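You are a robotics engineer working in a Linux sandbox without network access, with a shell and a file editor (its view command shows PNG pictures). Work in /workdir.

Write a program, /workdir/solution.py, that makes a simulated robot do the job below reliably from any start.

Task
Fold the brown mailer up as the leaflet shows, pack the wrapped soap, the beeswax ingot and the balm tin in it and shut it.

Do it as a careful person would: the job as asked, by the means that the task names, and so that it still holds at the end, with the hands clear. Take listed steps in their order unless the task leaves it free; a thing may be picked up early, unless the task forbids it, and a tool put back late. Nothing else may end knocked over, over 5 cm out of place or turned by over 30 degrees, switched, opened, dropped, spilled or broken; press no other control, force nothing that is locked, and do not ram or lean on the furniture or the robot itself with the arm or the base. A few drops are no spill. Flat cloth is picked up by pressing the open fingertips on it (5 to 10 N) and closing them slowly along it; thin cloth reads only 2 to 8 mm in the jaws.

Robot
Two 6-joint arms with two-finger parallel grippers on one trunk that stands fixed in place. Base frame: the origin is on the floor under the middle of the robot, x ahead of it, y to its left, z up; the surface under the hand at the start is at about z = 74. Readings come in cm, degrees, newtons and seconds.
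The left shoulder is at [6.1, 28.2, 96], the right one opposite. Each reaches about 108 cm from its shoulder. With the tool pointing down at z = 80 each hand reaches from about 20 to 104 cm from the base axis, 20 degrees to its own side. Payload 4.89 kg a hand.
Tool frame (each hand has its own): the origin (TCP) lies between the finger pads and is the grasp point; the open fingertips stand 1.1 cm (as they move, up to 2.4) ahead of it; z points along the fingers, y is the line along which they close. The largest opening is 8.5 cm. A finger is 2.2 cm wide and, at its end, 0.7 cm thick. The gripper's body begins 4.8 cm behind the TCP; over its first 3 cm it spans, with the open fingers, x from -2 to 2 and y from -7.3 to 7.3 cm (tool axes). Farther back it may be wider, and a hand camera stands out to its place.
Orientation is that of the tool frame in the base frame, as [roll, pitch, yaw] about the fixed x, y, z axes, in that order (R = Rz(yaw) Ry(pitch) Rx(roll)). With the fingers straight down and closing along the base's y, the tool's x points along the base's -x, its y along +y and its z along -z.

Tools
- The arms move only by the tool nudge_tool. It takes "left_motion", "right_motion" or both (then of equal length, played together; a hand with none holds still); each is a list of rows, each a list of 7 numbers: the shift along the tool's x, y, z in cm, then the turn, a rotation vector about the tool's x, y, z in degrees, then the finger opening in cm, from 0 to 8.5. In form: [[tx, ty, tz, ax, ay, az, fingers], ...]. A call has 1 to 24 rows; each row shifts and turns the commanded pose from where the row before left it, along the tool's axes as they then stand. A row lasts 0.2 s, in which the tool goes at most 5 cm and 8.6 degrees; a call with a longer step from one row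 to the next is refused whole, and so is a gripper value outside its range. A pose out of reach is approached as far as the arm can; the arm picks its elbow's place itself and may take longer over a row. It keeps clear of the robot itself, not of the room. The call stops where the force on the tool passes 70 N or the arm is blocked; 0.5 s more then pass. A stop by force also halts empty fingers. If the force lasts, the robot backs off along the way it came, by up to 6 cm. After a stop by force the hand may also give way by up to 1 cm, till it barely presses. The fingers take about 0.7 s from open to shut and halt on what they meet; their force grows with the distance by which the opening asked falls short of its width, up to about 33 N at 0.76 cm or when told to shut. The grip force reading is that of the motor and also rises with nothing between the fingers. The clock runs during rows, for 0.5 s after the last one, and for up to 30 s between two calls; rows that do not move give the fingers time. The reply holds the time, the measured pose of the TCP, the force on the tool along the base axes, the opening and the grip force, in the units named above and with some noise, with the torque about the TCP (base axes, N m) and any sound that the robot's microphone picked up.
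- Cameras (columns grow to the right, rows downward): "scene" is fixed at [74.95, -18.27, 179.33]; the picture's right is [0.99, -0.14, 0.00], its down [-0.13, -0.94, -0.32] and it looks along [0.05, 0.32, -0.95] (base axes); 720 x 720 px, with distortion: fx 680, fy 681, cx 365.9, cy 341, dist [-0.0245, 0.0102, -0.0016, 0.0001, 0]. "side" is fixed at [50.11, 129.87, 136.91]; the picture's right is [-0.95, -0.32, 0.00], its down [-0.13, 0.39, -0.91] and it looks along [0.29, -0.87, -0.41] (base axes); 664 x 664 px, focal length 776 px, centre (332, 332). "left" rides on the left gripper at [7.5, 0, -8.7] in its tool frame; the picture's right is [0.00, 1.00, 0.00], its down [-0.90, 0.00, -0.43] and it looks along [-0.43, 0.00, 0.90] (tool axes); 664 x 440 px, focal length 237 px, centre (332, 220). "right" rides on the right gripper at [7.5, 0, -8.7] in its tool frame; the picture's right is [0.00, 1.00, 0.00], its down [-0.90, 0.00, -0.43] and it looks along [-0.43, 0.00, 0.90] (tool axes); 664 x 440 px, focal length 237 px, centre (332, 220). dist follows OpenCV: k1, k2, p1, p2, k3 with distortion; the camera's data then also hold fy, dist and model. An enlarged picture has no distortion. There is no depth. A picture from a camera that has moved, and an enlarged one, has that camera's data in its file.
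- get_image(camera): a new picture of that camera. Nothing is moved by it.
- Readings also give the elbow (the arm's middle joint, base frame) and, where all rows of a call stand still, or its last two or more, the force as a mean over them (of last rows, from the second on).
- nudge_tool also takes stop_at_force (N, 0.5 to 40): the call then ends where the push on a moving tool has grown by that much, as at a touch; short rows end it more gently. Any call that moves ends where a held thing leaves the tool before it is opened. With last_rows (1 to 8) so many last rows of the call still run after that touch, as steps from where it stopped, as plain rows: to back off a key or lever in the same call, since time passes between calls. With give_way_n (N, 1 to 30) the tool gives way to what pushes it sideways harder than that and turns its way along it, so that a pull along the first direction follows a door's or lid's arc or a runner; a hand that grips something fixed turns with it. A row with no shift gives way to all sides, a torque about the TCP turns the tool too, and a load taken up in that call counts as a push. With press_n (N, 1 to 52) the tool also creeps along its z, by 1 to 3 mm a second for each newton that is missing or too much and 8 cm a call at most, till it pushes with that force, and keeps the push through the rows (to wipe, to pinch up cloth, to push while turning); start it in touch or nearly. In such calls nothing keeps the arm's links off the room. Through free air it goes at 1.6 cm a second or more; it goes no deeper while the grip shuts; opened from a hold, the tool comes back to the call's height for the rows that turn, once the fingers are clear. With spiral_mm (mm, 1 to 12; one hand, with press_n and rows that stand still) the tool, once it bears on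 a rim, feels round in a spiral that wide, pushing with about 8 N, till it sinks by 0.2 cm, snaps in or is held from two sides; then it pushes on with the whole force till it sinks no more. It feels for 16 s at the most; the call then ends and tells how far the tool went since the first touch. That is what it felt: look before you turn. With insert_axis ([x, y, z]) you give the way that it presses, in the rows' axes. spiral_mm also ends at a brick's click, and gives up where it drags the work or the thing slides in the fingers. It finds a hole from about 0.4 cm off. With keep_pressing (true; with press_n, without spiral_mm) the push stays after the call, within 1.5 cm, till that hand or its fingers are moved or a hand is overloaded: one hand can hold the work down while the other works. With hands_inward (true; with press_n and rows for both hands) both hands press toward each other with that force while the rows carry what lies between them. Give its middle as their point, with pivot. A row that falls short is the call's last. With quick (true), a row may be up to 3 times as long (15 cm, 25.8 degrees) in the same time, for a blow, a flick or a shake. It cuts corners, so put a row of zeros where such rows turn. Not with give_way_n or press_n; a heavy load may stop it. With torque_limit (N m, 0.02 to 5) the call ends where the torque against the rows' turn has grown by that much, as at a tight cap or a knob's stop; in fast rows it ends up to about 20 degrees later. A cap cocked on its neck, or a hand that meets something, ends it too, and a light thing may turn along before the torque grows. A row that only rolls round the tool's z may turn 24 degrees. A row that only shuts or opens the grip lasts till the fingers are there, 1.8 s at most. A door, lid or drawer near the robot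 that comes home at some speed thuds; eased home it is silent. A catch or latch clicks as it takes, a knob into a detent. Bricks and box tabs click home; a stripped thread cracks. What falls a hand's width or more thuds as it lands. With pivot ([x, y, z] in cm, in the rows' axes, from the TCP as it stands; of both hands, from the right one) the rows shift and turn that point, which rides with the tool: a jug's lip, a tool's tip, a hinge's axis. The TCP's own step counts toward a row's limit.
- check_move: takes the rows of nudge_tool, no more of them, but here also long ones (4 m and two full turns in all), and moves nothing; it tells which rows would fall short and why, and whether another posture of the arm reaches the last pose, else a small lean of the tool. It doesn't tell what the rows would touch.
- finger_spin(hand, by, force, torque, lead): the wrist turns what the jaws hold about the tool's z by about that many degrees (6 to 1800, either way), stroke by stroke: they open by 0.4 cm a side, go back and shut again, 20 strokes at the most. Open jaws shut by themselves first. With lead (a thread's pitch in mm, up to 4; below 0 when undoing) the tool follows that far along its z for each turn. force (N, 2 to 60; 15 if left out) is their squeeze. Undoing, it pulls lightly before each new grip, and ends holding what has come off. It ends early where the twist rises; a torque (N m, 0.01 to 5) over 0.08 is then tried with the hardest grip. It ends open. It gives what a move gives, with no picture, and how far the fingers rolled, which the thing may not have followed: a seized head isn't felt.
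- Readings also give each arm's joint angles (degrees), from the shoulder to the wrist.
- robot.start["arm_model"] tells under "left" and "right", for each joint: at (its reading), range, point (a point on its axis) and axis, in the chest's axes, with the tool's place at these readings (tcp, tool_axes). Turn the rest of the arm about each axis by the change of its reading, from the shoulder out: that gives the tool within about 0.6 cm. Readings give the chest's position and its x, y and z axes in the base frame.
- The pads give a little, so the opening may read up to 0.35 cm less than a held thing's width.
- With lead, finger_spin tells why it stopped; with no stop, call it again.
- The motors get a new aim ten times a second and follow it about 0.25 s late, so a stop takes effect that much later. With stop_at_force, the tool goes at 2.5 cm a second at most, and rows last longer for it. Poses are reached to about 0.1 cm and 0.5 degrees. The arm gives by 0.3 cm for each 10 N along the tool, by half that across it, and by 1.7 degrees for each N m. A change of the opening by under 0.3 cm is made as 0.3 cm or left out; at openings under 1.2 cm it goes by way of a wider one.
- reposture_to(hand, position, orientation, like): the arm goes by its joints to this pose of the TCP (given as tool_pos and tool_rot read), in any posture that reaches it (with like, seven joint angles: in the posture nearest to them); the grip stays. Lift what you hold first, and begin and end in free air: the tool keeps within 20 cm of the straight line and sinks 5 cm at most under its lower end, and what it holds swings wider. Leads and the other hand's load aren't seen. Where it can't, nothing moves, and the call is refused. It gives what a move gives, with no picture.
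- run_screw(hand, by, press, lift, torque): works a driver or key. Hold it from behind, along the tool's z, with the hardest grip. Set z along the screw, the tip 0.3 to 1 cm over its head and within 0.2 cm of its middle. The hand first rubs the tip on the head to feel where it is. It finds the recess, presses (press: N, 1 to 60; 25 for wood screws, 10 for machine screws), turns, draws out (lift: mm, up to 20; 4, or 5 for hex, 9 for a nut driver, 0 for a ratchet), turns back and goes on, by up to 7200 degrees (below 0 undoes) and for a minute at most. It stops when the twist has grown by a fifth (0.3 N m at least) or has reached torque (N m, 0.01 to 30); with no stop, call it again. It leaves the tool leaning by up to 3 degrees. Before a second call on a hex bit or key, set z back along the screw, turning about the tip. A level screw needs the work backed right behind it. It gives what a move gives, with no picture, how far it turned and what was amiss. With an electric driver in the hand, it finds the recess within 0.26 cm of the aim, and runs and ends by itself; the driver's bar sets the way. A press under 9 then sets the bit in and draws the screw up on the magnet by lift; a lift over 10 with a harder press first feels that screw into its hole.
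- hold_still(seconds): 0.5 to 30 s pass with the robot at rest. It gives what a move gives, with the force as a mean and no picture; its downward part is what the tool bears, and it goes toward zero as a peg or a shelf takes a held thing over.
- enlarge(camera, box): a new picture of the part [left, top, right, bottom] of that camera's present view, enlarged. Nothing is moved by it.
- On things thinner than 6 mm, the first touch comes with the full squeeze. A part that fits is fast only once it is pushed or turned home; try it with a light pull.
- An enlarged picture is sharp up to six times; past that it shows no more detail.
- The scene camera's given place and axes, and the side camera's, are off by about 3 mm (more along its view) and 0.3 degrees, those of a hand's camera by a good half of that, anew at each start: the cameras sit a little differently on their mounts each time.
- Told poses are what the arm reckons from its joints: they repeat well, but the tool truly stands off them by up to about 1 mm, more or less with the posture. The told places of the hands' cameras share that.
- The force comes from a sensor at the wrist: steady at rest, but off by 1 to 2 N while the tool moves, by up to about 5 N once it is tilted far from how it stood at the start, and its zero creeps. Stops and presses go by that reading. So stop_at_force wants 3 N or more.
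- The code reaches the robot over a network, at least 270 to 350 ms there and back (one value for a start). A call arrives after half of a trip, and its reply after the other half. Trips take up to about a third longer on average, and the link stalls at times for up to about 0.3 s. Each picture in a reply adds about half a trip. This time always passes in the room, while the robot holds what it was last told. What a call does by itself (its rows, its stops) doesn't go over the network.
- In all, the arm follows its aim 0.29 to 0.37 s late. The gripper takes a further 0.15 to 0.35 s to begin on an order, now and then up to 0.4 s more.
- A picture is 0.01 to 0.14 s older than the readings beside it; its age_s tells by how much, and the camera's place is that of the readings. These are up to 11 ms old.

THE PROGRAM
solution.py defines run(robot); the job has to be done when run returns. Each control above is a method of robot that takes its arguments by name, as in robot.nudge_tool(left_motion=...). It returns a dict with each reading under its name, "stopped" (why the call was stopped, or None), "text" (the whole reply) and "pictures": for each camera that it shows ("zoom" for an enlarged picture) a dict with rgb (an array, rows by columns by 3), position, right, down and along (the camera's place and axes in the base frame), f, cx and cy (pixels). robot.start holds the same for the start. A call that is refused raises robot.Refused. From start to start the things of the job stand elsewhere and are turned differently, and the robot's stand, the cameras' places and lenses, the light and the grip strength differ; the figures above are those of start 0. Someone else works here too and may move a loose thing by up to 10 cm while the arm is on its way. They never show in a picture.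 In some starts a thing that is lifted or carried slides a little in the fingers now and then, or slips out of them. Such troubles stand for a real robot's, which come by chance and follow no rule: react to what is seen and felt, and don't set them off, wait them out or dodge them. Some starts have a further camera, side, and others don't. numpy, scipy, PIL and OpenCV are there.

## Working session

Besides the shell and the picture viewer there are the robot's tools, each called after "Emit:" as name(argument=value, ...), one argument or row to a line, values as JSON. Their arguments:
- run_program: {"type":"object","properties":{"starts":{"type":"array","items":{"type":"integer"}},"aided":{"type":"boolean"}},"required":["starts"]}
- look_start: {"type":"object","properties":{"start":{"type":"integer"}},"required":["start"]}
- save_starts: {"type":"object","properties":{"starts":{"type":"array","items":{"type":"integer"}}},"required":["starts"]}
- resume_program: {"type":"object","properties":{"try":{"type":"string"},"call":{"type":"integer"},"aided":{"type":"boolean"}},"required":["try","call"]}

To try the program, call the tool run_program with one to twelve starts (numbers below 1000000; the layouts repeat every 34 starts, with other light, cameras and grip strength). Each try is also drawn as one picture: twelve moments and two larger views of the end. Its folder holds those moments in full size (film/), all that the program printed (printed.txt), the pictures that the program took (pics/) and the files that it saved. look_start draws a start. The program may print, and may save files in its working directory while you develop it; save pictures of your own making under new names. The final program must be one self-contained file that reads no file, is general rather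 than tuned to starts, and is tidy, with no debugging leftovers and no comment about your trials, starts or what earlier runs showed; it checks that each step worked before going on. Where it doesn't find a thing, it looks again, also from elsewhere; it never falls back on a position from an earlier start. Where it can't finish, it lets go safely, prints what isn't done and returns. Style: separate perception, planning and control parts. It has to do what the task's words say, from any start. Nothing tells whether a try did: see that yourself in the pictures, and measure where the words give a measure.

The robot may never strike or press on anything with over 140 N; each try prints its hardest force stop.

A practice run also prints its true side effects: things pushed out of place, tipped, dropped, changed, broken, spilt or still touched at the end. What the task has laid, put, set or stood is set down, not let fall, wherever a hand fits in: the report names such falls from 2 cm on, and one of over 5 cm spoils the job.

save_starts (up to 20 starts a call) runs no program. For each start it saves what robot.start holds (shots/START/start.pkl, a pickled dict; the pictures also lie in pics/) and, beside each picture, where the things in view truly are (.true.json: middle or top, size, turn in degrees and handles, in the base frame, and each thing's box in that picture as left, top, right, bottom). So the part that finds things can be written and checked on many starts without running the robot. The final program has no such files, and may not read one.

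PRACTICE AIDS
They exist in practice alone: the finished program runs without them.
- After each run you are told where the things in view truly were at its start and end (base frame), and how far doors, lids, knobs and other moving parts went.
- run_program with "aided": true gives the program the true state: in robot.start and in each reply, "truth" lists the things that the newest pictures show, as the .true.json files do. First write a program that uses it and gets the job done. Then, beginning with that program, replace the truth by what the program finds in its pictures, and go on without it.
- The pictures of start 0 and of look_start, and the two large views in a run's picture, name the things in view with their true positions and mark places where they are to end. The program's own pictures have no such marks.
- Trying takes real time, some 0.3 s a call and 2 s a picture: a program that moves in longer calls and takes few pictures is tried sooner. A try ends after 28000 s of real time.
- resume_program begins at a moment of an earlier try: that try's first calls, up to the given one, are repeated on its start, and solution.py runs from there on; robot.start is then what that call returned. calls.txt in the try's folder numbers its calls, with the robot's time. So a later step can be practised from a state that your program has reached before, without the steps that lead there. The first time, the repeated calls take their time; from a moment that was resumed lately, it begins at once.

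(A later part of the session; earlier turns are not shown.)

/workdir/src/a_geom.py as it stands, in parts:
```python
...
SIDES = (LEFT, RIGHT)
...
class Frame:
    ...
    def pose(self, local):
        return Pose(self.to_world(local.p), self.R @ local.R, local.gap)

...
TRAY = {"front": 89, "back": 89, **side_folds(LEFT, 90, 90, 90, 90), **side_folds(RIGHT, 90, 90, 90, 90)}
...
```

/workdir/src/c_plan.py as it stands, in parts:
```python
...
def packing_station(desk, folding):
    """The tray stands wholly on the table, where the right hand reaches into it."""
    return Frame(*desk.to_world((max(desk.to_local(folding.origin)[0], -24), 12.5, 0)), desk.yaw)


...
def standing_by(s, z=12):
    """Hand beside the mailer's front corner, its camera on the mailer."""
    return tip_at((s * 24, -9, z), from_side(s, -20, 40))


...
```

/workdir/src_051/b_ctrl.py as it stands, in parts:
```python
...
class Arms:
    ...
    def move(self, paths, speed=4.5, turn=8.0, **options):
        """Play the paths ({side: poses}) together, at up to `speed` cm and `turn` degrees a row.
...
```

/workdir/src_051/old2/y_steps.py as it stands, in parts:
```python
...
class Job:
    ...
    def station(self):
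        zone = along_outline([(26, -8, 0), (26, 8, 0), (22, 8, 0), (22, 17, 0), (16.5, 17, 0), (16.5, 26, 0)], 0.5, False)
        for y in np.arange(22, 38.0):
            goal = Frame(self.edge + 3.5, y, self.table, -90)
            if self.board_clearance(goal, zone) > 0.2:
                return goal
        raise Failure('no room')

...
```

```bash
cd /workdir; ./pl 054 | tail -n +9
```

```text
[26] pick TOUCH | r [23.59 20.13 1.28] g7.23 p13
[27] LOOK pick fit_good =0.93 wrapped soap right box [23.54 20.04 0.9 ] err [0.01 0.16] -0
DROP at [16.35 0.04 9.38]
[34] LOOK seek right | soap [16.8 0.1] -2 err 0.1 | ingot [23.2 12.1] 83 err 0.3 | tin [22. 3.7] 1 err 0.0 =0.81 =1.00 =0.85
[37] LOOK pick right | soap [16.8 -0. ] 0 err 0.1 | tin [22. 3.7] -0 err 0.1 =1.00 =0.98
[39] pick TOUCH | r [16.75 0.11 1.23] g8.53 p22
[40] LOOK pick fit_good =0.97 wrapped soap right box [16.82 0. 0.9 ] err [-0. 0.04] -1
[44] set_down TOUCH | r [19.77 -1.86 3.17] g7.41 p20
[45] set_down TOUCH | r [19.77 -1.83 3.17] g7.41 p21
[48] LOOK seek right | soap [20.1 -0.5] -0 err 1.6 TILT 22 | ingot [23.2 12.2] 81 err 0.3 | tin [22. 3.7] 1 err 0.0 =0.79 =0.52 =0.97
[51] LOOK pick right | soap [20.3 -1.3] -2 err 0.8 TILT 22 | tin [22.5 5.3] -0 err 1.6 =0.59 =0.60
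[53] pick TOUCH | r [20.29 -1.21 0.93] g7.2 p30
[54] LOOK pick fit_good =0.59 wrapped soap right box [20.43 -1.25 0. ] err [ 0.84 -0.37] -6
[63] set_down TOUCH | r [-2.2 0.4 1.56] g4.81 p42
[70] LOOK seek right | soap [-5.7 0.1] 1 err 0.4 =0.97
STEP 10 pack the beeswax ingot after call 71
[73] LOOK seek right | ingot [23.2 12. ] 82 err 0.3 | tin [22.1 3.8] 0 err 0.1 =1.00 =0.91
[76] LOOK pick right | ingot [23. 11.8] 82 err 0.2 | tin [22. 3.7] -0 err 0.1 =1.00 =0.98
[78] pick TOUCH | r [22.99 11.95 1.27] g5.56 p15
[79] LOOK pick fit_good =0.91 beeswax ingot right box [22.98 11.74 0.9 ] err [-0.04 0.28] 1
DROP at [10.6 0.17 9.38]
[86] LOOK seek right | soap [-5.7 0.1] 1 err 0.4 TILT 180 =0.99
[87] LOOK seek scene | no soap [-5.6 -0.3 1.3] TILT 180 
[89] LOOK seek right | ingot [12.9 -0.1] -1 err 0.1 TILT 180 | tin [22.1 3.8] 0 err 0.1 =1.00 =1.00
[92] LOOK pick right TILT 14 | no ingot [13.1 -0. 0.9] TILT 180 | tin [22. 3.8] -0 err 0.1 =1.00 =0.48
[94] LOOK seek right | soap [-3.7 0.7] 2 err 0.8 | ingot [14.1 -0. ] 2 err 0.2 TILT 180 | tin [22.7 3.7] 0 err 0.1 =0.96 =1.00 =0.65
[97] LOOK pick right | ingot [14. 0.] 2 err 0.2 TILT 180 | tin [22.6 3.8] -0 err 0.1 =0.96 =1.00
[99] pick TOUCH | r [13.91 0.07 1.73] g5.64 p33
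[100] LOOK pick fit_good =0.93 beeswax ingot right box [14.05 0.06 0. ] err [0.3 0.13] -0
[102] LOOK seek right | soap [-3.6 0.6] 2 err 0.8 | ingot [14.1 0. ] 2 err 0.3 TILT 180 | tin [22.7 3.8] 1 err 0.1 =0.95 =1.00 =0.65
[105] LOOK pick right | ingot [14.3 -0. ] 3 err 0.3 TILT 180 | tin [22.8 3.9] -0 err 0.1 =0.97 =1.00
[107] pick TOUCH | r [14.22 0.06 2.29] g4.39 p33
[108] LOOK pick fit_good =0.93 beeswax ingot right box [14.64 -0.05 0. ] err [0.19 0.05] 0
[110] LOOK seek right | soap [-3. 0.9] 7 err 1.4 | ingot [14.7 -0. ] 3 err 0.2 TILT 180 | tin [23.2 3.8] 0 err 0.1 =1.00 =0.94 =0.66
[113] LOOK pick right | ingot [15.2 -0.1] 4 err 0.3 TILT 180 | tin [23.5 4. ] -1 err 0.1 =0.97 =1.00
[115] pick TOUCH | r [15.11 -0.06 4.65] g3.8 p32
[116] LOOK pick fit_good =0.45 beeswax ingot right -> None box None true [69.0, 8.2, 74.8] -176.0
[118] LOOK seek right | soap [-1.6 0.9] 8 err 1.2 | ingot [15.8 -0.2] 3 err 0.2 TILT 180 | tin [24. 3.9] 1 err 0.1 =0.97 =1.00 =0.61
[121] LOOK pick right | no ingot [15.8 -0.4 0.9] TILT 180 | tin [23.9 3.9] -0 err 0.2 =0.42 =1.00
[123] LOOK seek right | soap [-1.6 1. ] 8 err 1.3 | ingot [15.8 -0.2] 3 err 0.3 TILT 180 | tin [24.1 4. ] 0 err 0.0 =0.98 =1.00 =0.60
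[126] LOOK pick right | no ingot [15.8 -0.4 0.9] TILT 180 | tin [23.9 3.9] -0 err 0.2 =0.42 =1.00
[128] LOOK seek right | soap [-1.4 -0.1] 8 err 0.1 | ingot [15.8 -0.2] 3 err 0.2 TILT 180 | tin [24.1 3.9] 0 err 0.1 =0.98 =1.00 =0.69
[131] LOOK pick right | no ingot [15.8 -0.4 0.9] TILT 180 | tin [23.9 3.9] -0 err 0.2 =0.42 =1.00
[133] LOOK seek right | soap [-1.6 1. ] 8 err 1.3 | ingot [15.8 -0.2] 3 err 0.2 TILT 180 | tin [24.1 3.9] 0 err 0.0 =0.98 =1.00 =0.60
[136] LOOK pick right | no ingot [15.8 -0.4 0.9] TILT 180 | tin [23.9 3.9] -0 err 0.2 =0.42 =1.00
[138] LOOK seek right | soap [-1.4 -0.1] 8 err 0.2 | ingot [15.8 -0.2] 3 err 0.2 TILT 180 | tin [24. 4.] 0 err 0.0 =0.97 =1.00 =0.69
[141] LOOK pick right | no ingot [15.8 -0.4 0.9] TILT 180 | tin [23.9 3.9] -0 err 0.2 =0.42 =1.00
[143] LOOK seek right | soap [-1.7 1.5] 9 err 1.8 | ingot [15.8 -0.2] 3 err 0.2 TILT 180 | tin [24. 3.9] 0 err 0.1 =0.98 =1.00 =0.63
[146] LOOK pick right | no ingot [15.8 -0.4 0.9] TILT 180 | tin [24. 3.8] -0 err 0.2 =0.42 =1.00
[148] LOOK seek right | soap [-1.6 1. ] 8 err 1.3 | ingot [15.8 -0.2] 3 err 0.2 TILT 180 | tin [24. 3.9] 0 err 0.1 =0.98 =1.00 =0.59
[151] LOOK pick right | no ingot [15.8 -0.4 0.9] TILT 180 | tin [23.9 3.9] -0 err 0.2 =0.42 =1.00
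PRINT Giving up: the beeswax ingot does not come to lie in the tray. Not done: pack the beeswax ingot; pack the balm tin
```

```bash
cd /workdir; cat > src/e_pack.py <<'E'

def dev_steps(j,st):
    def virtual():
        e=j.eyes; j.station=e.box=packing_station(e.desk,j.station); e.angles={**TRAY}; j.confirm=lambda *a:None
        j.arms.move({s:[j.station.pose(standing_by(s))] for s in SIDES})
    return [st[0],('virtual',virtual),*st[9:12]]
E
./mk dev e_pack.py
```

```text
1692 solution.py
```

Emit:
run_program(
  starts=[100,101,102,103,104,105,106,107,108,109,110,111],
  aided=true,
)

```text
start 100: the program ran to its end; ended at 175 s after 79 calls; force stops 0; side effects: none; picture: runs/055_start100/film.png
truly, at the start (base frame, cm): brown mailer middle [72.3, 21.4, 74.1], turned -74.0 degrees; wrapped soap middle [88.9, -21.8, 75.8], turned -93.0 degrees; brown mailer inside top [72.6, 21.5, 74.3], turned -74.0 degrees; beeswax ingot middle [80.8, -21.5, 75.7], turned -93.0 degrees; balm tin middle [72.6, -21.1, 75.7], turned -93.0 degrees; brown mailer left front ear middle [59.4, 31.1, 74.1], turned to -0.0 degrees (shut 90.0, open 0.0); brown mailer front wall middle [62.9, 18.7, 74.1], turned to 0.0 degrees (shut 90.0, open 0.0); brown mailer left outer wall middle [68.5, 34.6, 74.1], turned to 0.0 degrees (shut 90.0, open 0.0); brown mailer left wall top middle [67.5, 38.2, 74.1], turned to 0.0 degrees (shut 90.0, open 0.0); brown mailer left inner wall middle [66.4, 41.7, 74.1], turned to 0.0 degrees (shut 90.0, open 0.0); brown mailer right front ear middle [66.5, 6.3, 74.1], turned to -0.0 degrees (shut 90.0, open 0.0); brown mailer left back ear middle [78.0, 36.4, 74.1], turned to 0.0 degrees (shut 90.0, open 0.0); brown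 mailer back wall middle [81.7, 24.1, 74.1], turned to -0.0 degrees (shut 90.0, open 0.0); brown mailer right outer wall middle [76.0, 8.1, 74.1], turned to 0.0 degrees (shut 90.0, open 0.0); brown mailer right wall top middle [77.1, 4.5, 74.1], turned to 0.0 degrees (shut 90.0, open 0.0); brown mailer right back ear middle [85.1, 11.6, 74.1], turned to 0.0 degrees (shut 90.0, open 0.0)
truly, at the end (base frame, cm): brown mailer middle [72.2, 21.5, 74.1], turned -74.0 degrees; wrapped soap middle [69.6, 27.8, 75.2], turned -179.0 degrees; brown mailer inside top [72.6, 21.6, 74.3], turned -74.0 degrees; beeswax ingot middle [69.6, 15.3, 75.1], turned -177.0 degrees; balm tin middle [70.9, 21.2, 75.1], turned -92.0 degrees; brown mailer left inner wall middle [66.5, 41.9, 74.2], turned to -0.0 degrees (shut 90.0, open 0.0); brown mailer left wall top middle [67.5, 38.3, 74.2], turned to -0.0 degrees (shut 90.0, open 0.0); brown mailer right front ear middle [66.4, 6.5, 74.2], turned to 0.0 degrees (shut 90.0, open 0.0); brown mailer left outer wall middle [68.5, 34.7, 74.2], turned to 0.0 degrees (shut 90.0, open 0.0); brown mailer left front ear middle [59.4, 31.3, 74.2], turned to 0.0 degrees (shut 90.0, open 0.0); brown mailer right inner wall middle [78.0, 1.1, 74.2], turned to -0.0 degrees (shut 90.0, open 0.0); brown mailer right wall top middle [77.0, 4.7, 74.2], turned to -0.0 degrees (shut 90.0, open 0.0); brown mailer right outer wall middle [76.0, 8.3, 74.1], turned to 0.0 degrees (shut 90.0, open 0.0); brown mailer left back ear middle [78.0, 36.5, 74.2], turned to 0.0 degrees (shut 90.0, open 0.0); brown mailer front wall middle [62.8, 18.8, 74.2], turned to 0.0 degrees (shut 90.0, open 0.0); order board middle [80.8, -21.5, 74.4], turned -93.0 degrees
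truly, parts that move: brown mailer left front ear turns from 90 (shut) to 0 (open) degrees: -0 at the start, -0 to -0 on the way, 0 at the end; brown mailer front wall turns from 90 (shut) to 0 (open) degrees: 0 at the start, 0 to 0 on the way, 0 at the end; brown mailer left outer wall turns from 90 (shut) to 0 (open) degrees: 0 at the start, 0 to 0 on the way, 0 at the end; brown mailer left wall top turns from 90 (shut) to 0 (open) degrees: 0 at the start, 0 to 0 on the way, -0 at the end; brown mailer left inner wall turns from 90 (shut) to 0 (open) degrees: 0 at the start, 0 to 0 on the way, -0 at the end; brown mailer right front ear turns from 90 (shut) to 0 (open) degrees: -0 at the start, -0 to -0 on the way, 0 at the end; brown mailer left back ear turns from 90 (shut) to 0 (open) degrees: 0 at the start, 0 to 0 on the way, 0 at the end; brown mailer back wall turns from 90 (shut) to 0 (open) degrees: -0 at the start, -0 to -0 on the way, 0 at the end
The mailer is folded, packed and shut.

start 101: the program ran to its end; ended at 165 s after 78 calls; force stops 0; side effects: none; picture: runs/055_start101/film.png
truly, at the start (base frame, cm): brown mailer middle [73.3, 28.8, 74.1], turned -97.0 degrees; wrapped soap middle [89.6, -13.8, 75.8], turned -15.0 degrees; brown mailer inside top [73.7, 28.8, 74.3], turned -97.0 degrees; beeswax ingot middle [87.5, -21.7, 75.7], turned -15.0 degrees; balm tin middle [85.5, -29.7, 75.7], turned -15.0 degrees; brown mailer front wall middle [63.6, 30.0, 74.1], turned to 0.0 degrees (shut 90.0, open 0.0); brown mailer right front ear middle [62.2, 17.2, 74.1], turned to -0.0 degrees (shut 90.0, open 0.0); brown mailer right outer wall middle [71.7, 15.2, 74.1], turned to 0.0 degrees (shut 90.0, open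 0.0); brown mailer back wall middle [83.0, 27.7, 74.1], turned to -0.0 degrees (shut 90.0, open 0.0); brown mailer left front ear middle [65.2, 42.8, 74.1], turned to -0.0 degrees (shut 90.0, open 0.0); brown mailer right wall top middle [71.3, 11.5, 74.1], turned to 0.0 degrees (shut 90.0, open 0.0); brown mailer left outer wall middle [74.9, 42.5, 74.1], turned to 0.0 degrees (shut 90.0, open 0.0); brown mailer right back ear middle [81.4, 14.9, 74.1], turned to 0.0 degrees (shut 90.0, open 0.0); brown mailer right inner wall middle [70.8, 7.8, 74.1], turned to 0.0 degrees (shut 90.0, open 0.0); brown mailer left wall top middle [75.3, 46.2, 74.1], turned to 0.0 degrees (shut 90.0, open 0.0); brown mailer left back ear middle [84.4, 40.5, 74.1], turned to 0.0 degrees (shut 90.0, open 0.0)
truly, at the end (base frame, cm): brown mailer middle [73.3, 28.9, 74.1], turned -97.0 degrees; wrapped soap middle [69.7, 27.7, 75.2], turned 1.0 degrees; brown mailer inside top [73.7, 28.8, 74.3], turned -97.0 degrees; beeswax ingot middle [70.0, 15.4, 75.1], turned 6.0 degrees; balm tin middle [70.8, 21.2, 75.1], turned -14.0 degrees; brown mailer left front ear middle [65.2, 42.8, 74.2], turned to 0.0 degrees (shut 90.0, open 0.0); brown mailer left wall top middle [75.3, 46.2, 74.1], turned to -0.0 degrees (shut 90.0, open 0.0); brown mailer left outer wall middle [74.9, 42.5, 74.1], turned to 0.0 degrees (shut 90.0, open 0.0); brown mailer right inner wall middle [70.8, 7.8, 74.1], turned to -0.0 degrees (shut 90.0, open 0.0); brown mailer left inner wall middle [75.8, 49.9, 74.1], turned to -0.0 degrees (shut 90.0, open 0.0); brown mailer front wall middle [63.6, 30.0, 74.2], turned to 0.0 degrees (shut 90.0, open 0.0); brown mailer right wall top middle [71.3, 11.5, 74.1],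 turned to 0.0 degrees (shut 90.0, open 0.0); brown mailer right front ear middle [62.2, 17.2, 74.2], turned to 0.0 degrees (shut 90.0, open 0.0); brown mailer right outer wall middle [71.7, 15.2, 74.1], turned to 0.0 degrees (shut 90.0, open 0.0); brown mailer left back ear middle [84.4, 40.5, 74.2], turned to -0.0 degrees (shut 90.0, open 0.0); brown mailer right back ear middle [81.4, 14.9, 74.2], turned to 0.0 degrees (shut 90.0, open 0.0)
truly, parts that move: brown mailer front wall turns from 90 (shut) to 0 (open) degrees: 0 at the start, 0 to 0 on the way, 0 at the end; brown mailer right front ear turns from 90 (shut) to 0 (open) degrees: -0 at the start, -0 to -0 on the way, 0 at the end; brown mailer right outer wall turns from 90 (shut) to 0 (open) degrees: 0 at the start, 0 to 0 on the way, 0 at the end; brown mailer back wall turns from 90 (shut) to 0 (open) degrees: -0 at the start, -0 to -0 on the way, 0 at the end; brown mailer left front ear turns from 90 (shut) to 0 (open) degrees: -0 at the start, -0 to -0 on the way, 0 at the end; brown mailer right wall top turns from 90 (shut) to 0 (open) degrees: 0 at the start, 0 to 0 on the way, 0 at the end; brown mailer left outer wall turns from 90 (shut) to 0 (open) degrees: 0 at the start, 0 to 0 on the way, 0 at the end; brown mailer right back ear turns from 90 (shut) to 0 (open) degrees: 0 at the start, 0 to 0 on the way, 0 at the end
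The mailer is folded, packed and shut.

start 102: the program ran to its end; ended at 168 s after 79 calls; force stops 0; side effects: none; picture: runs/055_start102/film.png
truly, at the start (base frame, cm): brown mailer middle [72.7, 29.3, 74.1], turned -112.0 degrees; wrapped soap middle [86.0, -17.7, 75.8], turned 167.0 degrees; brown mailer inside top [73.0, 29.1, 74.3], turned -112.0 degrees; beeswax ingot middle [87.8, -9.7, 75.7], turned 167.0 degrees; balm tin middle [89.7, -1.7, 75.7], turned 167.0 degrees; brown mailer left front ear middle [68.5, 44.8, 74.1], turned to -0.0 degrees (shut 90.0, open 0.0); brown mailer front wall middle [63.6, 32.9, 74.1], turned to 0.0 degrees (shut 90.0, open 0.0); brown mailer left outer wall middle [77.8, 42.1, 74.1], turned to 0.0 degrees (shut 90.0, open 0.0); brown mailer left wall top middle [79.2, 45.5, 74.1], turned to 0.0 degrees (shut 90.0, open 0.0); brown mailer left inner wall middle [80.5, 48.9, 74.1], turned to 0.0 degrees (shut 90.0, open 0.0); brown mailer right front ear middle [58.9, 20.9, 74.1], turned to -0.0 degrees (shut 90.0, open 0.0); brown mailer right inner wall middle [64.8, 9.6, 74.1], turned to 0.0 degrees (shut 90.0, open 0.0); brown mailer left back ear middle [86.4, 37.7, 74.1], turned to 0.0 degrees (shut 90.0, open 0.0); brown mailer back wall middle [81.8, 25.6, 74.1], turned to -0.0 degrees (shut 90.0, open 0.0); brown mailer right outer wall middle [67.6, 16.5, 74.1], turned to 0.0 degrees (shut 90.0, open 0.0); brown mailer right wall top middle [66.2, 13.1, 74.1], turned to 0.0 degrees (shut 90.0, open 0.0)
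truly, at the end (base frame, cm): brown mailer middle [72.7, 29.3, 74.1], turned -112.0 degrees; wrapped soap middle [69.7, 27.8, 75.2], turned -179.0 degrees; brown mailer inside top [73.1, 29.1, 74.3], turned -112.0 degrees; beeswax ingot middle [70.1, 15.5, 75.1], turned -170.0 degrees; balm tin middle [71.0, 21.3, 75.1], turned 168.0 degrees; brown mailer left front ear middle [68.5, 44.8, 74.2], turned to 0.0 degrees (shut 90.0, open 0.0); brown mailer right inner wall middle [64.8, 9.6, 74.2], turned to -0.0 degrees (shut 90.0, open 0.0); brown mailer front wall middle [63.6, 32.9, 74.2], turned to 0.0 degrees (shut 90.0, open 0.0); brown mailer right wall top middle [66.2, 13.0, 74.1], turned to 0.0 degrees (shut 90.0, open 0.0); brown mailer left outer wall middle [77.8, 42.0, 74.1], turned to 0.0 degrees (shut 90.0, open 0.0); brown mailer left wall top middle [79.2, 45.5, 74.1], turned to -0.0 degrees (shut 90.0, open 0.0); brown mailer left inner wall middle [80.5, 48.9, 74.1], turned to -0.0 degrees (shut 90.0, open 0.0); brown mailer right outer wall middle [67.6, 16.5, 74.1], turned to 0.0 degrees (shut 90.0, open 0.0); brown mailer right back ear middle [76.9, 13.7, 74.1], turned to -0.0 degrees (shut 90.0, open 0.0); brown mailer right front ear middle [58.9, 20.9, 74.2], turned to 0.0 degrees (shut 90.0, open 0.0); brown mailer left back ear middle [86.4, 37.6, 74.2], turned to 0.0 degrees (shut 90.0, open 0.0)
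truly, parts that move: brown mailer left front ear turns from 90 (shut) to 0 (open) degrees: -0 at the start, -0 to -0 on the way, 0 at the end; brown mailer front wall turns from 90 (shut) to 0 (open) degrees: 0 at the start, 0 to 0 on the way, 0 at the end; brown mailer left outer wall turns from 90 (shut) to 0 (open) degrees: 0 at the start, 0 to 0 on the way, 0 at the end; brown mailer left wall top turns from 90 (shut) to 0 (open) degrees: 0 at the start, 0 to 0 on the way, -0 at the end; brown mailer left inner wall turns from 90 (shut) to 0 (open) degrees: 0 at the start, 0 to 0 on the way, -0 at the end; brown mailer right front ear turns from 90 (shut) to 0 (open) degrees: -0 at the start, -0 to -0 on the way, 0 at the end; brown mailer right inner wall turns from 90 (shut) to 0 (open) degrees: 0 at the start, 0 to 0 on the way, -0 at the end; brown mailer left back ear turns from 90 (shut) to 0 (open) degrees: 0 at the start, 0 to 0 on the way, 0 at the end
The mailer is folded, packed and shut.

start 103: the program ran to its end; ended at 168 s after 78 calls; force stops 0; side effects: none; picture: runs/055_start103/film.png
truly, at the start (base frame, cm): brown mailer middle [73.3, 18.3, 74.1], turned -74.0 degrees; wrapped soap middle [95.2, -14.3, 75.8], turned -48.0 degrees; brown mailer inside top [73.7, 18.4, 74.3], turned -74.0 degrees; beeswax ingot middle [89.2, -19.8, 75.7], turned -48.0 degrees; balm tin middle [83.1, -25.3, 75.7], turned -48.0 degrees; brown mailer front wall middle [63.9, 15.6, 74.1], turned to 0.0 degrees (shut 90.0, open 0.0); brown mailer left front ear middle [60.4, 28.0, 74.1], turned to -0.0 degrees (shut 90.0, open 0.0); brown mailer left outer wall middle [69.5, 31.5, 74.1], turned to 0.0 degrees (shut 90.0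, open 0.0); brown mailer left wall top middle [68.5, 35.1, 74.1], turned to 0.0 degrees (shut 90.0, open 0.0); brown mailer right front ear middle [67.6, 3.2, 74.1], turned to -0.0 degrees (shut 90.0, open 0.0); brown mailer back wall middle [82.7, 21.0, 74.1], turned to -0.0 degrees (shut 90.0, open 0.0); brown mailer left inner wall middle [67.5, 38.6, 74.1], turned to 0.0 degrees (shut 90.0, open 0.0); brown mailer left back ear middle [79.0, 33.3, 74.1], turned to 0.0 degrees (shut 90.0, open 0.0); brown mailer right outer wall middle [77.1, 5.1, 74.1], turned to 0.0 degrees (shut 90.0, open 0.0); brown mailer right wall top middle [78.1, 1.5, 74.1], turned to 0.0 degrees (shut 90.0, open 0.0); order board middle [89.2, -19.8, 74.4], turned -48.0 degrees
truly, at the end (base frame, cm): brown mailer middle [73.3, 18.3, 74.1], turned -74.0 degrees; wrapped soap middle [69.6, 27.7, 75.2], turned 1.0 degrees; brown mailer inside top [73.7, 18.4, 74.3], turned -74.0 degrees; beeswax ingot middle [69.6, 15.5, 75.1], turned 0.0 degrees; balm tin middle [70.8, 21.2, 75.1], turned -47.0 degrees; brown mailer right front ear middle [67.5, 3.3, 74.2], turned to 0.0 degrees (shut 90.0, open 0.0); brown mailer left inner wall middle [67.5, 38.7, 74.1], turned to -0.0 degrees (shut 90.0, open 0.0); brown mailer left wall top middle [68.5, 35.1, 74.1], turned to -0.0 degrees (shut 90.0, open 0.0); brown mailer left outer wall middle [69.5, 31.5, 74.1], turned to 0.0 degrees (shut 90.0, open 0.0); brown mailer right wall top middle [78.1, 1.5, 74.1], turned to -0.0 degrees (shut 90.0, open 0.0); brown mailer right outer wall middle [77.1, 5.1, 74.1], turned to 0.0 degrees (shut 90.0, open 0.0); brown mailer right inner wall middle [79.1, -2.0, 74.1], turned to -0.0 degrees (shut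 90.0, open 0.0); brown mailer front wall middle [63.9, 15.6, 74.2], turned to 0.0 degrees (shut 90.0, open 0.0); brown mailer left front ear middle [60.5, 28.0, 74.2], turned to 0.0 degrees (shut 90.0, open 0.0); brown mailer left back ear middle [79.0, 33.4, 74.2], turned to 0.0 degrees (shut 90.0, open 0.0); brown mailer right back ear middle [86.1, 8.6, 74.1], turned to 0.0 degrees (shut 90.0, open 0.0)
truly, parts that move: brown mailer front wall turns from 90 (shut) to 0 (open) degrees: 0 at the start, 0 to 0 on the way, 0 at the end; brown mailer left front ear turns from 90 (shut) to 0 (open) degrees: -0 at the start, -0 to -0 on the way, 0 at the end; brown mailer left outer wall turns from 90 (shut) to 0 (open) degrees: 0 at the start, 0 to 0 on the way, 0 at the end; brown mailer left wall top turns from 90 (shut) to 0 (open) degrees: 0 at the start, 0 to 0 on the way, -0 at the end; brown mailer right front ear turns from 90 (shut) to 0 (open) degrees: -0 at the start, -0 to -0 on the way, 0 at the end; brown mailer back wall turns from 90 (shut) to 0 (open) degrees: -0 at the start, -0 to -0 on the way, 0 at the end; brown mailer left inner wall turns from 90 (shut) to 0 (open) degrees: 0 at the start, 0 to 0 on the way, -0 at the end; brown mailer left back ear turns from 90 (shut) to 0 (open) degrees: 0 at the start, 0 to 0 on the way, 0 at the end
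The mailer is folded, packed and shut.

start 104: the program ran to its end; ended at 176 s after 78 calls; force stops 0; side effects: none; picture: runs/055_start104/film.png
truly, at the start (base frame, cm): brown mailer middle [71.0, 26.8, 74.1], turned -59.0 degrees; wrapped soap middle [92.6, -10.6, 75.8], turned -86.0 degrees; brown mailer inside top [71.3, 27.0, 74.3], turned -59.0 degrees; beeswax ingot middle [84.4, -11.1, 75.7], turned -86.0 degrees; balm tin middle [76.2, -11.6, 75.7], turned -86.0 degrees; brown mailer front wall middle [62.6, 21.7, 74.1], turned to 0.0 degrees (shut 90.0, open 0.0); brown mailer left front ear middle [56.0, 32.8, 74.1], turned to -0.0 degrees (shut 90.0, open 0.0); brown mailer left outer wall middle [63.8, 38.6, 74.1], turned to 0.0 degrees (shut 90.0, open 0.0); order board middle [84.4, -11.1, 74.4], turned -86.0 degrees; brown mailer right front ear middle [69.4, 10.8, 74.1], turned to -0.0 degrees (shut 90.0, open 0.0); brown mailer left wall top middle [61.9, 41.8, 74.1], turned to 0.0 degrees (shut 90.0, open 0.0); brown mailer left inner wall middle [60.0, 44.9, 74.1], turned to 0.0 degrees (shut 90.0, open 0.0); brown mailer right outer wall middle [78.1, 15.0, 74.1], turned to 0.0 degrees (shut 90.0, open 0.0); brown mailer left back ear middle [72.6, 42.8, 74.1], turned to 0.0 degrees (shut 90.0, open 0.0); brown mailer back wall middle [79.4, 31.9, 74.1], turned to -0.0 degrees (shut 90.0, open 0.0)
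truly, at the end (base frame, cm): brown mailer middle [71.0, 26.8, 74.1], turned -59.0 degrees; wrapped soap middle [70.0, 27.9, 75.2], turned -180.0 degrees; brown mailer inside top [71.3, 27.0, 74.3], turned -59.0 degrees; beeswax ingot middle [70.1, 15.4, 75.1], turned -174.0 degrees; balm tin middle [71.0, 21.2, 75.1], turned -86.0 degrees; brown mailer left inner wall middle [60.0, 44.9, 74.1], turned to -0.0 degrees (shut 90.0, open 0.0); brown mailer left wall top middle [61.9, 41.8, 74.2], turned to -0.0 degrees (shut 90.0, open 0.0); brown mailer left outer wall middle [63.8, 38.6, 74.1], turned to 0.0 degrees (shut 90.0, open 0.0); brown mailer left back ear middle [72.6, 42.8, 74.1], turned to 0.0 degrees (shut 90.0, open 0.0); brown mailer left front ear middle [56.0, 32.8, 74.2], turned to 0.0 degrees (shut 90.0, open 0.0); brown mailer right front ear middle [69.4, 10.8, 74.2], turned to 0.0 degrees (shut 90.0, open 0.0); brown mailer left lid wing middle [81.6, 47.0, 74.1], turned to -0.0 degrees (shut 90.0, open 0.0); brown mailer back wall middle [79.4, 31.9, 74.1], turned to -0.0 degrees (shut 90.0, open 0.0); brown mailer right inner wall middle [81.9, 8.7, 74.2], turned to -0.0 degrees (shut 90.0, open 0.0); brown mailer right wall top middle [80.0, 11.8, 74.2], turned to -0.0 degrees (shut 90.0, open 0.0); brown mailer front wall middle [62.6, 21.7, 74.2], turned to 0.0 degrees (shut 90.0, open 0.0)
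truly, parts that move: brown mailer front wall turns from 90 (shut) to 0 (open) degrees: 0 at the start, 0 to 0 on the way, 0 at the end; brown mailer left front ear turns from 90 (shut) to 0 (open) degrees: -0 at the start, -0 to -0 on the way, 0 at the end; brown mailer left outer wall turns from 90 (shut) to 0 (open) degrees: 0 at the start, 0 to 0 on the way, 0 at the end; brown mailer right front ear turns from 90 (shut) to 0 (open) degrees: -0 at the start, -0 to -0 on the way, 0 at the end; brown mailer left wall top turns from 90 (shut) to 0 (open) degrees: 0 at the start, 0 to 0 on the way, -0 at the end; brown mailer left inner wall turns from 90 (shut) to 0 (open) degrees: 0 at the start, 0 to 0 on the way, -0 at the end; brown mailer right outer wall turns from 90 (shut) to 0 (open) degrees: 0 at the start, 0 to 0 on the way, 0 at the end; brown mailer left back ear turns from 90 (shut) to 0 (open) degrees: 0 at the start, 0 to 0 on the way, 0 at the end
The mailer is folded, packed and shut.

start 105: the program ran to its end; ended at 167 s after 78 calls; force stops 0; side effects: none; picture: runs/055_start105/film.png
truly, at the start (base frame, cm): brown mailer middle [74.1, 25.7, 74.1], turned -57.0 degrees; wrapped soap middle [88.7, -3.8, 75.8], turned -3.0 degrees; brown mailer inside top [74.4, 25.9, 74.3], turned -57.0 degrees; beeswax ingot middle [88.3, -12.0, 75.7], turned -3.0 degrees; balm tin middle [87.8, -20.2, 75.7], turned -3.0 degrees; brown mailer left outer wall middle [66.7, 37.3, 74.1], turned to 0.0 degrees (shut 90.0, open 0.0); brown mailer back wall middle [82.4, 31.0, 74.1], turned to -0.0 degrees (shut 90.0, open 0.0); brown mailer left back ear middle [75.3, 41.7, 74.1], turned to 0.0 degrees (shut 90.0, open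 0.0); brown mailer front wall middle [65.8, 20.4, 74.1], turned to 0.0 degrees (shut 90.0, open 0.0); brown mailer left wall top middle [64.7, 40.4, 74.1], turned to 0.0 degrees (shut 90.0, open 0.0); brown mailer left front ear middle [59.0, 31.3, 74.1], turned to -0.0 degrees (shut 90.0, open 0.0); brown mailer left inner wall middle [62.7, 43.5, 74.1], turned to 0.0 degrees (shut 90.0, open 0.0); brown mailer lid middle [90.5, 36.1, 74.1], turned to -0.0 degrees (shut 90.0, open 0.0); brown mailer right outer wall middle [81.5, 14.1, 74.1], turned to 0.0 degrees (shut 90.0, open 0.0); brown mailer left lid wing middle [84.2, 46.1, 74.1], turned to 0.0 degrees (shut 90.0, open 0.0); brown mailer right back ear middle [89.2, 20.0, 74.1], turned to 0.0 degrees (shut 90.0, open 0.0)
truly, at the end (base frame, cm): brown mailer middle [74.1, 25.7, 74.1], turned -57.0 degrees; wrapped soap middle [69.8, 27.7, 75.2], turned 1.0 degrees; brown mailer inside top [74.4, 25.9, 74.3], turned -57.0 degrees; beeswax ingot middle [70.1, 15.5, 75.1], turned 6.0 degrees; balm tin middle [71.0, 21.2, 75.1], turned -3.0 degrees; brown mailer left inner wall middle [62.7, 43.5, 74.2], turned to -0.0 degrees (shut 90.0, open 0.0); brown mailer left wall top middle [64.7, 40.4, 74.2], turned to -0.0 degrees (shut 90.0, open 0.0); brown mailer left outer wall middle [66.7, 37.3, 74.2], turned to 0.0 degrees (shut 90.0, open 0.0); brown mailer left front ear middle [59.0, 31.3, 74.2], turned to 0.0 degrees (shut 90.0, open 0.0); brown mailer left back ear middle [75.3, 41.7, 74.1], turned to 0.0 degrees (shut 90.0, open 0.0); brown mailer right front ear middle [72.8, 9.6, 74.2], turned to 0.0 degrees (shut 90.0, open 0.0); brown mailer left lid wing middle [84.2, 46.1, 74.1], turned to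 0.0 degrees (shut 90.0, open 0.0); brown mailer front wall middle [65.8, 20.4, 74.1], turned to 0.0 degrees (shut 90.0, open 0.0); brown mailer right wall top middle [83.5, 10.9, 74.2], turned to -0.0 degrees (shut 90.0, open 0.0); brown mailer right outer wall middle [81.5, 14.1, 74.2], turned to 0.0 degrees (shut 90.0, open 0.0); brown mailer right inner wall middle [85.5, 7.8, 74.2], turned to -0.0 degrees (shut 90.0, open 0.0)
truly, parts that move: brown mailer left outer wall turns from 90 (shut) to 0 (open) degrees: 0 at the start, 0 to 0 on the way, 0 at the end; brown mailer back wall turns from 90 (shut) to 0 (open) degrees: -0 at the start, -0 to -0 on the way, -0 at the end; brown mailer left back ear turns from 90 (shut) to 0 (open) degrees: 0 at the start, 0 to 0 on the way, 0 at the end; brown mailer front wall turns from 90 (shut) to 0 (open) degrees: 0 at the start, 0 to 0 on the way, 0 at the end; brown mailer left wall top turns from 90 (shut) to 0 (open) degrees: 0 at the start, 0 to 0 on the way, -0 at the end; brown mailer left front ear turns from 90 (shut) to 0 (open) degrees: -0 at the start, -0 to -0 on the way, 0 at the end; brown mailer left inner wall turns from 90 (shut) to 0 (open) degrees: 0 at the start, 0 to 0 on the way, -0 at the end; brown mailer lid turns from 90 (shut) to 0 (open) degrees: -0 at the start, -0 to -0 on the way, -0 at the end
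The mailer is folded, packed and shut.

start 106: the program ran to its end; ended at 183 s after 84 calls; force stops 0; side effects: none; picture: runs/055_start106/film.png
truly, at the start (base frame, cm): brown mailer middle [69.6, 21.6, 74.1], turned -71.0 degrees; wrapped soap middle [66.6, -9.8, 75.8], turned 77.0 degrees; brown mailer inside top [69.9, 21.8, 74.3], turned -71.0 degrees; beeswax ingot middle [74.6, -11.6, 75.7], turned 77.0 degrees; balm tin middle [82.6, -13.4, 75.7], turned 77.0 degrees; brown mailer left outer wall middle [65.1, 34.6, 74.1], turned to 0.0 degrees (shut 90.0, open 0.0); brown mailer left back ear middle [74.5, 37.0, 74.1], turned to 0.0 degrees (shut 90.0, open 0.0); brown mailer left wall top middle [63.9, 38.2, 74.1], turned to 0.0 degrees (shut 90.0, open 0.0); brown mailer left inner wall middle [62.7, 41.7, 74.1], turned to 0.0 degrees (shut 90.0, open 0.0); order board middle [74.6, -11.6, 74.4], turned 77.0 degrees; brown mailer back wall middle [78.8, 24.8, 74.1], turned to -0.0 degrees (shut 90.0, open 0.0); brown mailer left front ear middle [56.2, 30.7, 74.1], turned to -0.0 degrees (shut 90.0, open 0.0); brown mailer left lid wing middle [84.2, 39.1, 74.1], turned to 0.0 degrees (shut 90.0, open 0.0); brown mailer front wall middle [60.3, 18.5, 74.1], turned to 0.0 degrees (shut 90.0, open 0.0); brown mailer lid middle [87.9, 28.0, 74.1], turned to -0.0 degrees (shut 90.0, open 0.0); brown mailer right inner wall middle [76.5, 1.6, 74.1], turned to 0.0 degrees (shut 90.0, open 0.0)
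truly, at the end (base frame, cm): brown mailer middle [69.6, 21.7, 74.1], turned -71.0 degrees; wrapped soap middle [69.7, 29.6, 75.2], turned 1.0 degrees; brown mailer inside top [69.9, 21.8, 74.3], turned -71.0 degrees; beeswax ingot middle [70.0, 17.5, 75.1], turned -173.0 degrees; balm tin middle [71.0, 23.2, 75.1], turned 77.0 degrees; brown mailer left inner wall middle [62.7, 41.7, 74.2], turned to -0.0 degrees (shut 90.0, open 0.0); brown mailer right front ear middle [64.6, 6.3, 74.2], turned to 0.0 degrees (shut 90.0, open 0.0); brown mailer left wall top middle [63.9, 38.2, 74.2], turned to -0.0 degrees (shut 90.0, open 0.0); brown mailer left outer wall middle [65.1, 34.7, 74.1], turned to 0.0 degrees (shut 90.0, open 0.0); brown mailer right wall top middle [75.3, 5.1, 74.2], turned to -0.0 degrees (shut 90.0, open 0.0); brown mailer right inner wall middle [76.5, 1.7, 74.2], turned to -0.0 degrees (shut 90.0, open 0.0); brown mailer right outer wall middle [74.0, 8.7, 74.1], turned to 0.0 degrees (shut 90.0, open 0.0); order board middle [74.6, -11.6, 74.4], turned 77.0 degrees; brown mailer left front ear middle [56.2, 30.7, 74.2], turned to 0.0 degrees (shut 90.0, open 0.0); brown mailer left back ear middle [74.5, 37.0, 74.2], turned to 0.0 degrees (shut 90.0, open 0.0); brown mailer front wall middle [60.3, 18.5, 74.2], turned to 0.0 degrees (shut 90.0, open 0.0)
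truly, parts that move: brown mailer left outer wall turns from 90 (shut) to 0 (open) degrees: 0 at the start, 0 to 0 on the way, 0 at the end; brown mailer left back ear turns from 90 (shut) to 0 (open) degrees: 0 at the start, 0 to 0 on the way, 0 at the end; brown mailer left wall top turns from 90 (shut) to 0 (open) degrees: 0 at the start, 0 to 0 on the way, -0 at the end; brown mailer left inner wall turns from 90 (shut) to 0 (open) degrees: 0 at the start, 0 to 0 on the way, -0 at the end; brown mailer back wall turns from 90 (shut) to 0 (open) degrees: -0 at the start, -0 to -0 on the way, 0 at the end; brown mailer left front ear turns from 90 (shut) to 0 (open) degrees: -0 at the start, -0 to -0 on the way, 0 at the end; brown mailer left lid wing turns from 90 (shut) to 0 (open) degrees: 0 at the start, 0 to 0 on the way, 0 at the end; brown mailer front wall turns from 90 (shut) to 0 (open) degrees: 0 at the start, 0 to 0 on the way, 0 at the end
The mailer is folded, packed and shut.

start 107: the program ran to its end; ended at 175 s after 78 calls; force stops 0; side effects: none; picture: runs/055_start107/film.png
truly, at the start (base frame, cm): brown mailer middle [75.2, 28.6, 74.1], turned -84.0 degrees; wrapped soap middle [81.5, -13.9, 75.8], turned -75.0 degrees; brown mailer inside top [75.6, 28.6, 74.3], turned -84.0 degrees; beeswax ingot middle [73.6, -16.0, 75.7], turned -75.0 degrees; balm tin middle [65.7, -18.1, 75.7], turned -75.0 degrees; order board middle [73.6, -16.0, 74.4], turned -75.0 degrees; brown mailer front wall middle [65.5, 27.6, 74.1], turned to 0.0 degrees (shut 90.0, open 0.0); brown mailer right front ear middle [66.8, 14.8, 74.1], turned to -0.0 degrees (shut 90.0, open 0.0); brown mailer left front ear middle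 [64.3, 40.5, 74.1], turned to -0.0 degrees (shut 90.0, open 0.0); brown mailer right outer wall middle [76.5, 14.9, 74.1], turned to 0.0 degrees (shut 90.0, open 0.0); brown mailer left outer wall middle [73.9, 42.3, 74.1], turned to 0.0 degrees (shut 90.0, open 0.0); brown mailer right inner wall middle [77.2, 7.5, 74.1], turned to 0.0 degrees (shut 90.0, open 0.0); brown mailer right wall top middle [76.9, 11.2, 74.1], turned to 0.0 degrees (shut 90.0, open 0.0); brown mailer left wall top middle [73.5, 46.0, 74.1], turned to 0.0 degrees (shut 90.0, open 0.0); brown mailer left inner wall middle [73.1, 49.7, 74.1], turned to 0.0 degrees (shut 90.0, open 0.0)
truly, at the end (base frame, cm): brown mailer middle [75.2, 28.6, 74.1], turned -84.0 degrees; wrapped soap middle [69.7, 27.8, 75.2], turned 1.0 degrees; brown mailer inside top [75.6, 28.6, 74.3], turned -84.0 degrees; beeswax ingot middle [70.0, 15.7, 75.1], turned -173.0 degrees; balm tin middle [71.0, 21.4, 75.1], turned -75.0 degrees; brown mailer left front ear middle [64.3, 40.5, 74.2], turned to 0.0 degrees (shut 90.0, open 0.0); brown mailer left inner wall middle [73.1, 49.7, 74.2], turned to -0.0 degrees (shut 90.0, open 0.0); brown mailer left wall top middle [73.5, 46.0, 74.2], turned to -0.0 degrees (shut 90.0, open 0.0); brown mailer left outer wall middle [73.9, 42.3, 74.2], turned to 0.0 degrees (shut 90.0, open 0.0); order board middle [73.6, -16.0, 74.4], turned -75.0 degrees; brown mailer right front ear middle [66.8, 14.9, 74.2], turned to -0.0 degrees (shut 90.0, open 0.0); brown mailer right inner wall middle [77.2, 7.5, 74.2], turned to -0.0 degrees (shut 90.0, open 0.0); brown mailer front wall middle [65.5, 27.7, 74.2], turned to 0.0 degrees (shut 90.0, open 0.0); brown mailer right wall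 top middle [76.9, 11.2, 74.2], turned to 0.0 degrees (shut 90.0, open 0.0); brown mailer left back ear middle [83.6, 42.4, 74.2], turned to -0.0 degrees (shut 90.0, open 0.0); brown mailer right outer wall middle [76.5, 14.9, 74.1], turned to 0.0 degrees (shut 90.0, open 0.0)
truly, parts that move: brown mailer front wall turns from 90 (shut) to 0 (open) degrees: 0 at the start, 0 to 0 on the way, 0 at the end; brown mailer right front ear turns from 90 (shut) to 0 (open) degrees: -0 at the start, -0 to -0 on the way, -0 at the end; brown mailer left front ear turns from 90 (shut) to 0 (open) degrees: -0 at the start, -0 to -0 on the way, 0 at the end; brown mailer right outer wall turns from 90 (shut) to 0 (open) degrees: 0 at the start, 0 to 0 on the way, 0 at the end; brown mailer left outer wall turns from 90 (shut) to 0 (open) degrees: 0 at the start, 0 to 0 on the way, 0 at the end; brown mailer right inner wall turns from 90 (shut) to 0 (open) degrees: 0 at the start, 0 to 0 on the way, -0 at the end; brown mailer right wall top turns from 90 (shut) to 0 (open) degrees: 0 at the start, 0 to 0 on the way, 0 at the end; brown mailer left wall top turns from 90 (shut) to 0 (open) degrees: 0 at the start, 0 to 0 on the way, -0 at the end
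The mailer is folded, packed and shut.

start 108: the program ran to its end; ended at 164 s after 78 calls; force stops 0; side effects: none; picture: runs/055_start108/film.png
truly, at the start (base frame, cm): brown mailer middle [71.6, 25.6, 74.1], turned -77.0 degrees; wrapped soap middle [75.5, -27.6, 75.8], turned 130.0 degrees; brown mailer inside top [71.9, 25.7, 74.3], turned -77.0 degrees; beeswax ingot middle [81.7, -22.4, 75.7], turned 130.0 degrees; balm tin middle [88.0, -17.1, 75.7], turned 130.0 degrees; brown mailer front wall middle [62.0, 23.5, 74.1], turned to 0.0 degrees (shut 90.0, open 0.0); brown mailer left front ear middle [59.3, 36.0, 74.1], turned to -0.0 degrees (shut 90.0, open 0.0); order board middle [81.7, -22.4, 74.4], turned 130.0 degrees; brown mailer right front ear middle [65.0, 10.9, 74.1], turned to -0.0 degrees (shut 90.0, open 0.0); brown mailer left outer wall middle [68.5, 39.0, 74.1], turned to 0.0 degrees (shut 90.0, open 0.0); brown mailer left wall top middle [67.7, 42.7, 74.1], turned to 0.0 degrees (shut 90.0, open 0.0); brown mailer right outer wall middle [74.6, 12.2, 74.1], turned to 0.0 degrees (shut 90.0, open 0.0); brown mailer left inner wall middle [66.8, 46.3, 74.1], turned to 0.0 degrees (shut 90.0, open 0.0); brown mailer right wall top middle [75.4, 8.6, 74.1], turned to 0.0 degrees (shut 90.0, open 0.0)
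truly, at the end (base frame, cm): brown mailer middle [71.5, 25.6, 74.1], turned -77.0 degrees; wrapped soap middle [69.7, 27.9, 75.2], turned -179.0 degrees; brown mailer inside top [71.9, 25.7, 74.3], turned -77.0 degrees; beeswax ingot middle [69.9, 15.6, 75.1], turned -176.0 degrees; balm tin middle [70.8, 21.3, 75.1], turned 130.0 degrees; brown mailer left inner wall middle [66.8, 46.3, 74.1], turned to -0.0 degrees (shut 90.0, open 0.0); brown mailer left wall top middle [67.7, 42.7, 74.2], turned to -0.0 degrees (shut 90.0, open 0.0); brown mailer left front ear middle [59.3, 36.0, 74.2], turned to 0.0 degrees (shut 90.0, open 0.0); brown mailer left outer wall middle [68.5, 39.0, 74.1], turned to 0.0 degrees (shut 90.0, open 0.0); brown mailer right front ear middle [65.0, 10.9, 74.2], turned to 0.0 degrees (shut 90.0, open 0.0); brown mailer right inner wall middle [76.3, 5.0, 74.2], turned to -0.0 degrees (shut 90.0, open 0.0); brown mailer right wall top middle [75.4, 8.6, 74.2], turned to -0.0 degrees (shut 90.0, open 0.0); brown mailer left back ear middle [78.1, 40.3, 74.1], turned to 0.0 degrees (shut 90.0, open 0.0); brown mailer right outer wall middle [74.6, 12.2, 74.2], turned to 0.0 degrees (shut 90.0, open 0.0); brown mailer front wall middle [62.0, 23.4, 74.2], turned to 0.0 degrees (shut 90.0, open 0.0); brown mailer left lid wing middle [88.0, 41.4, 74.1], turned to 0.0 degrees (shut 90.0, open 0.0)
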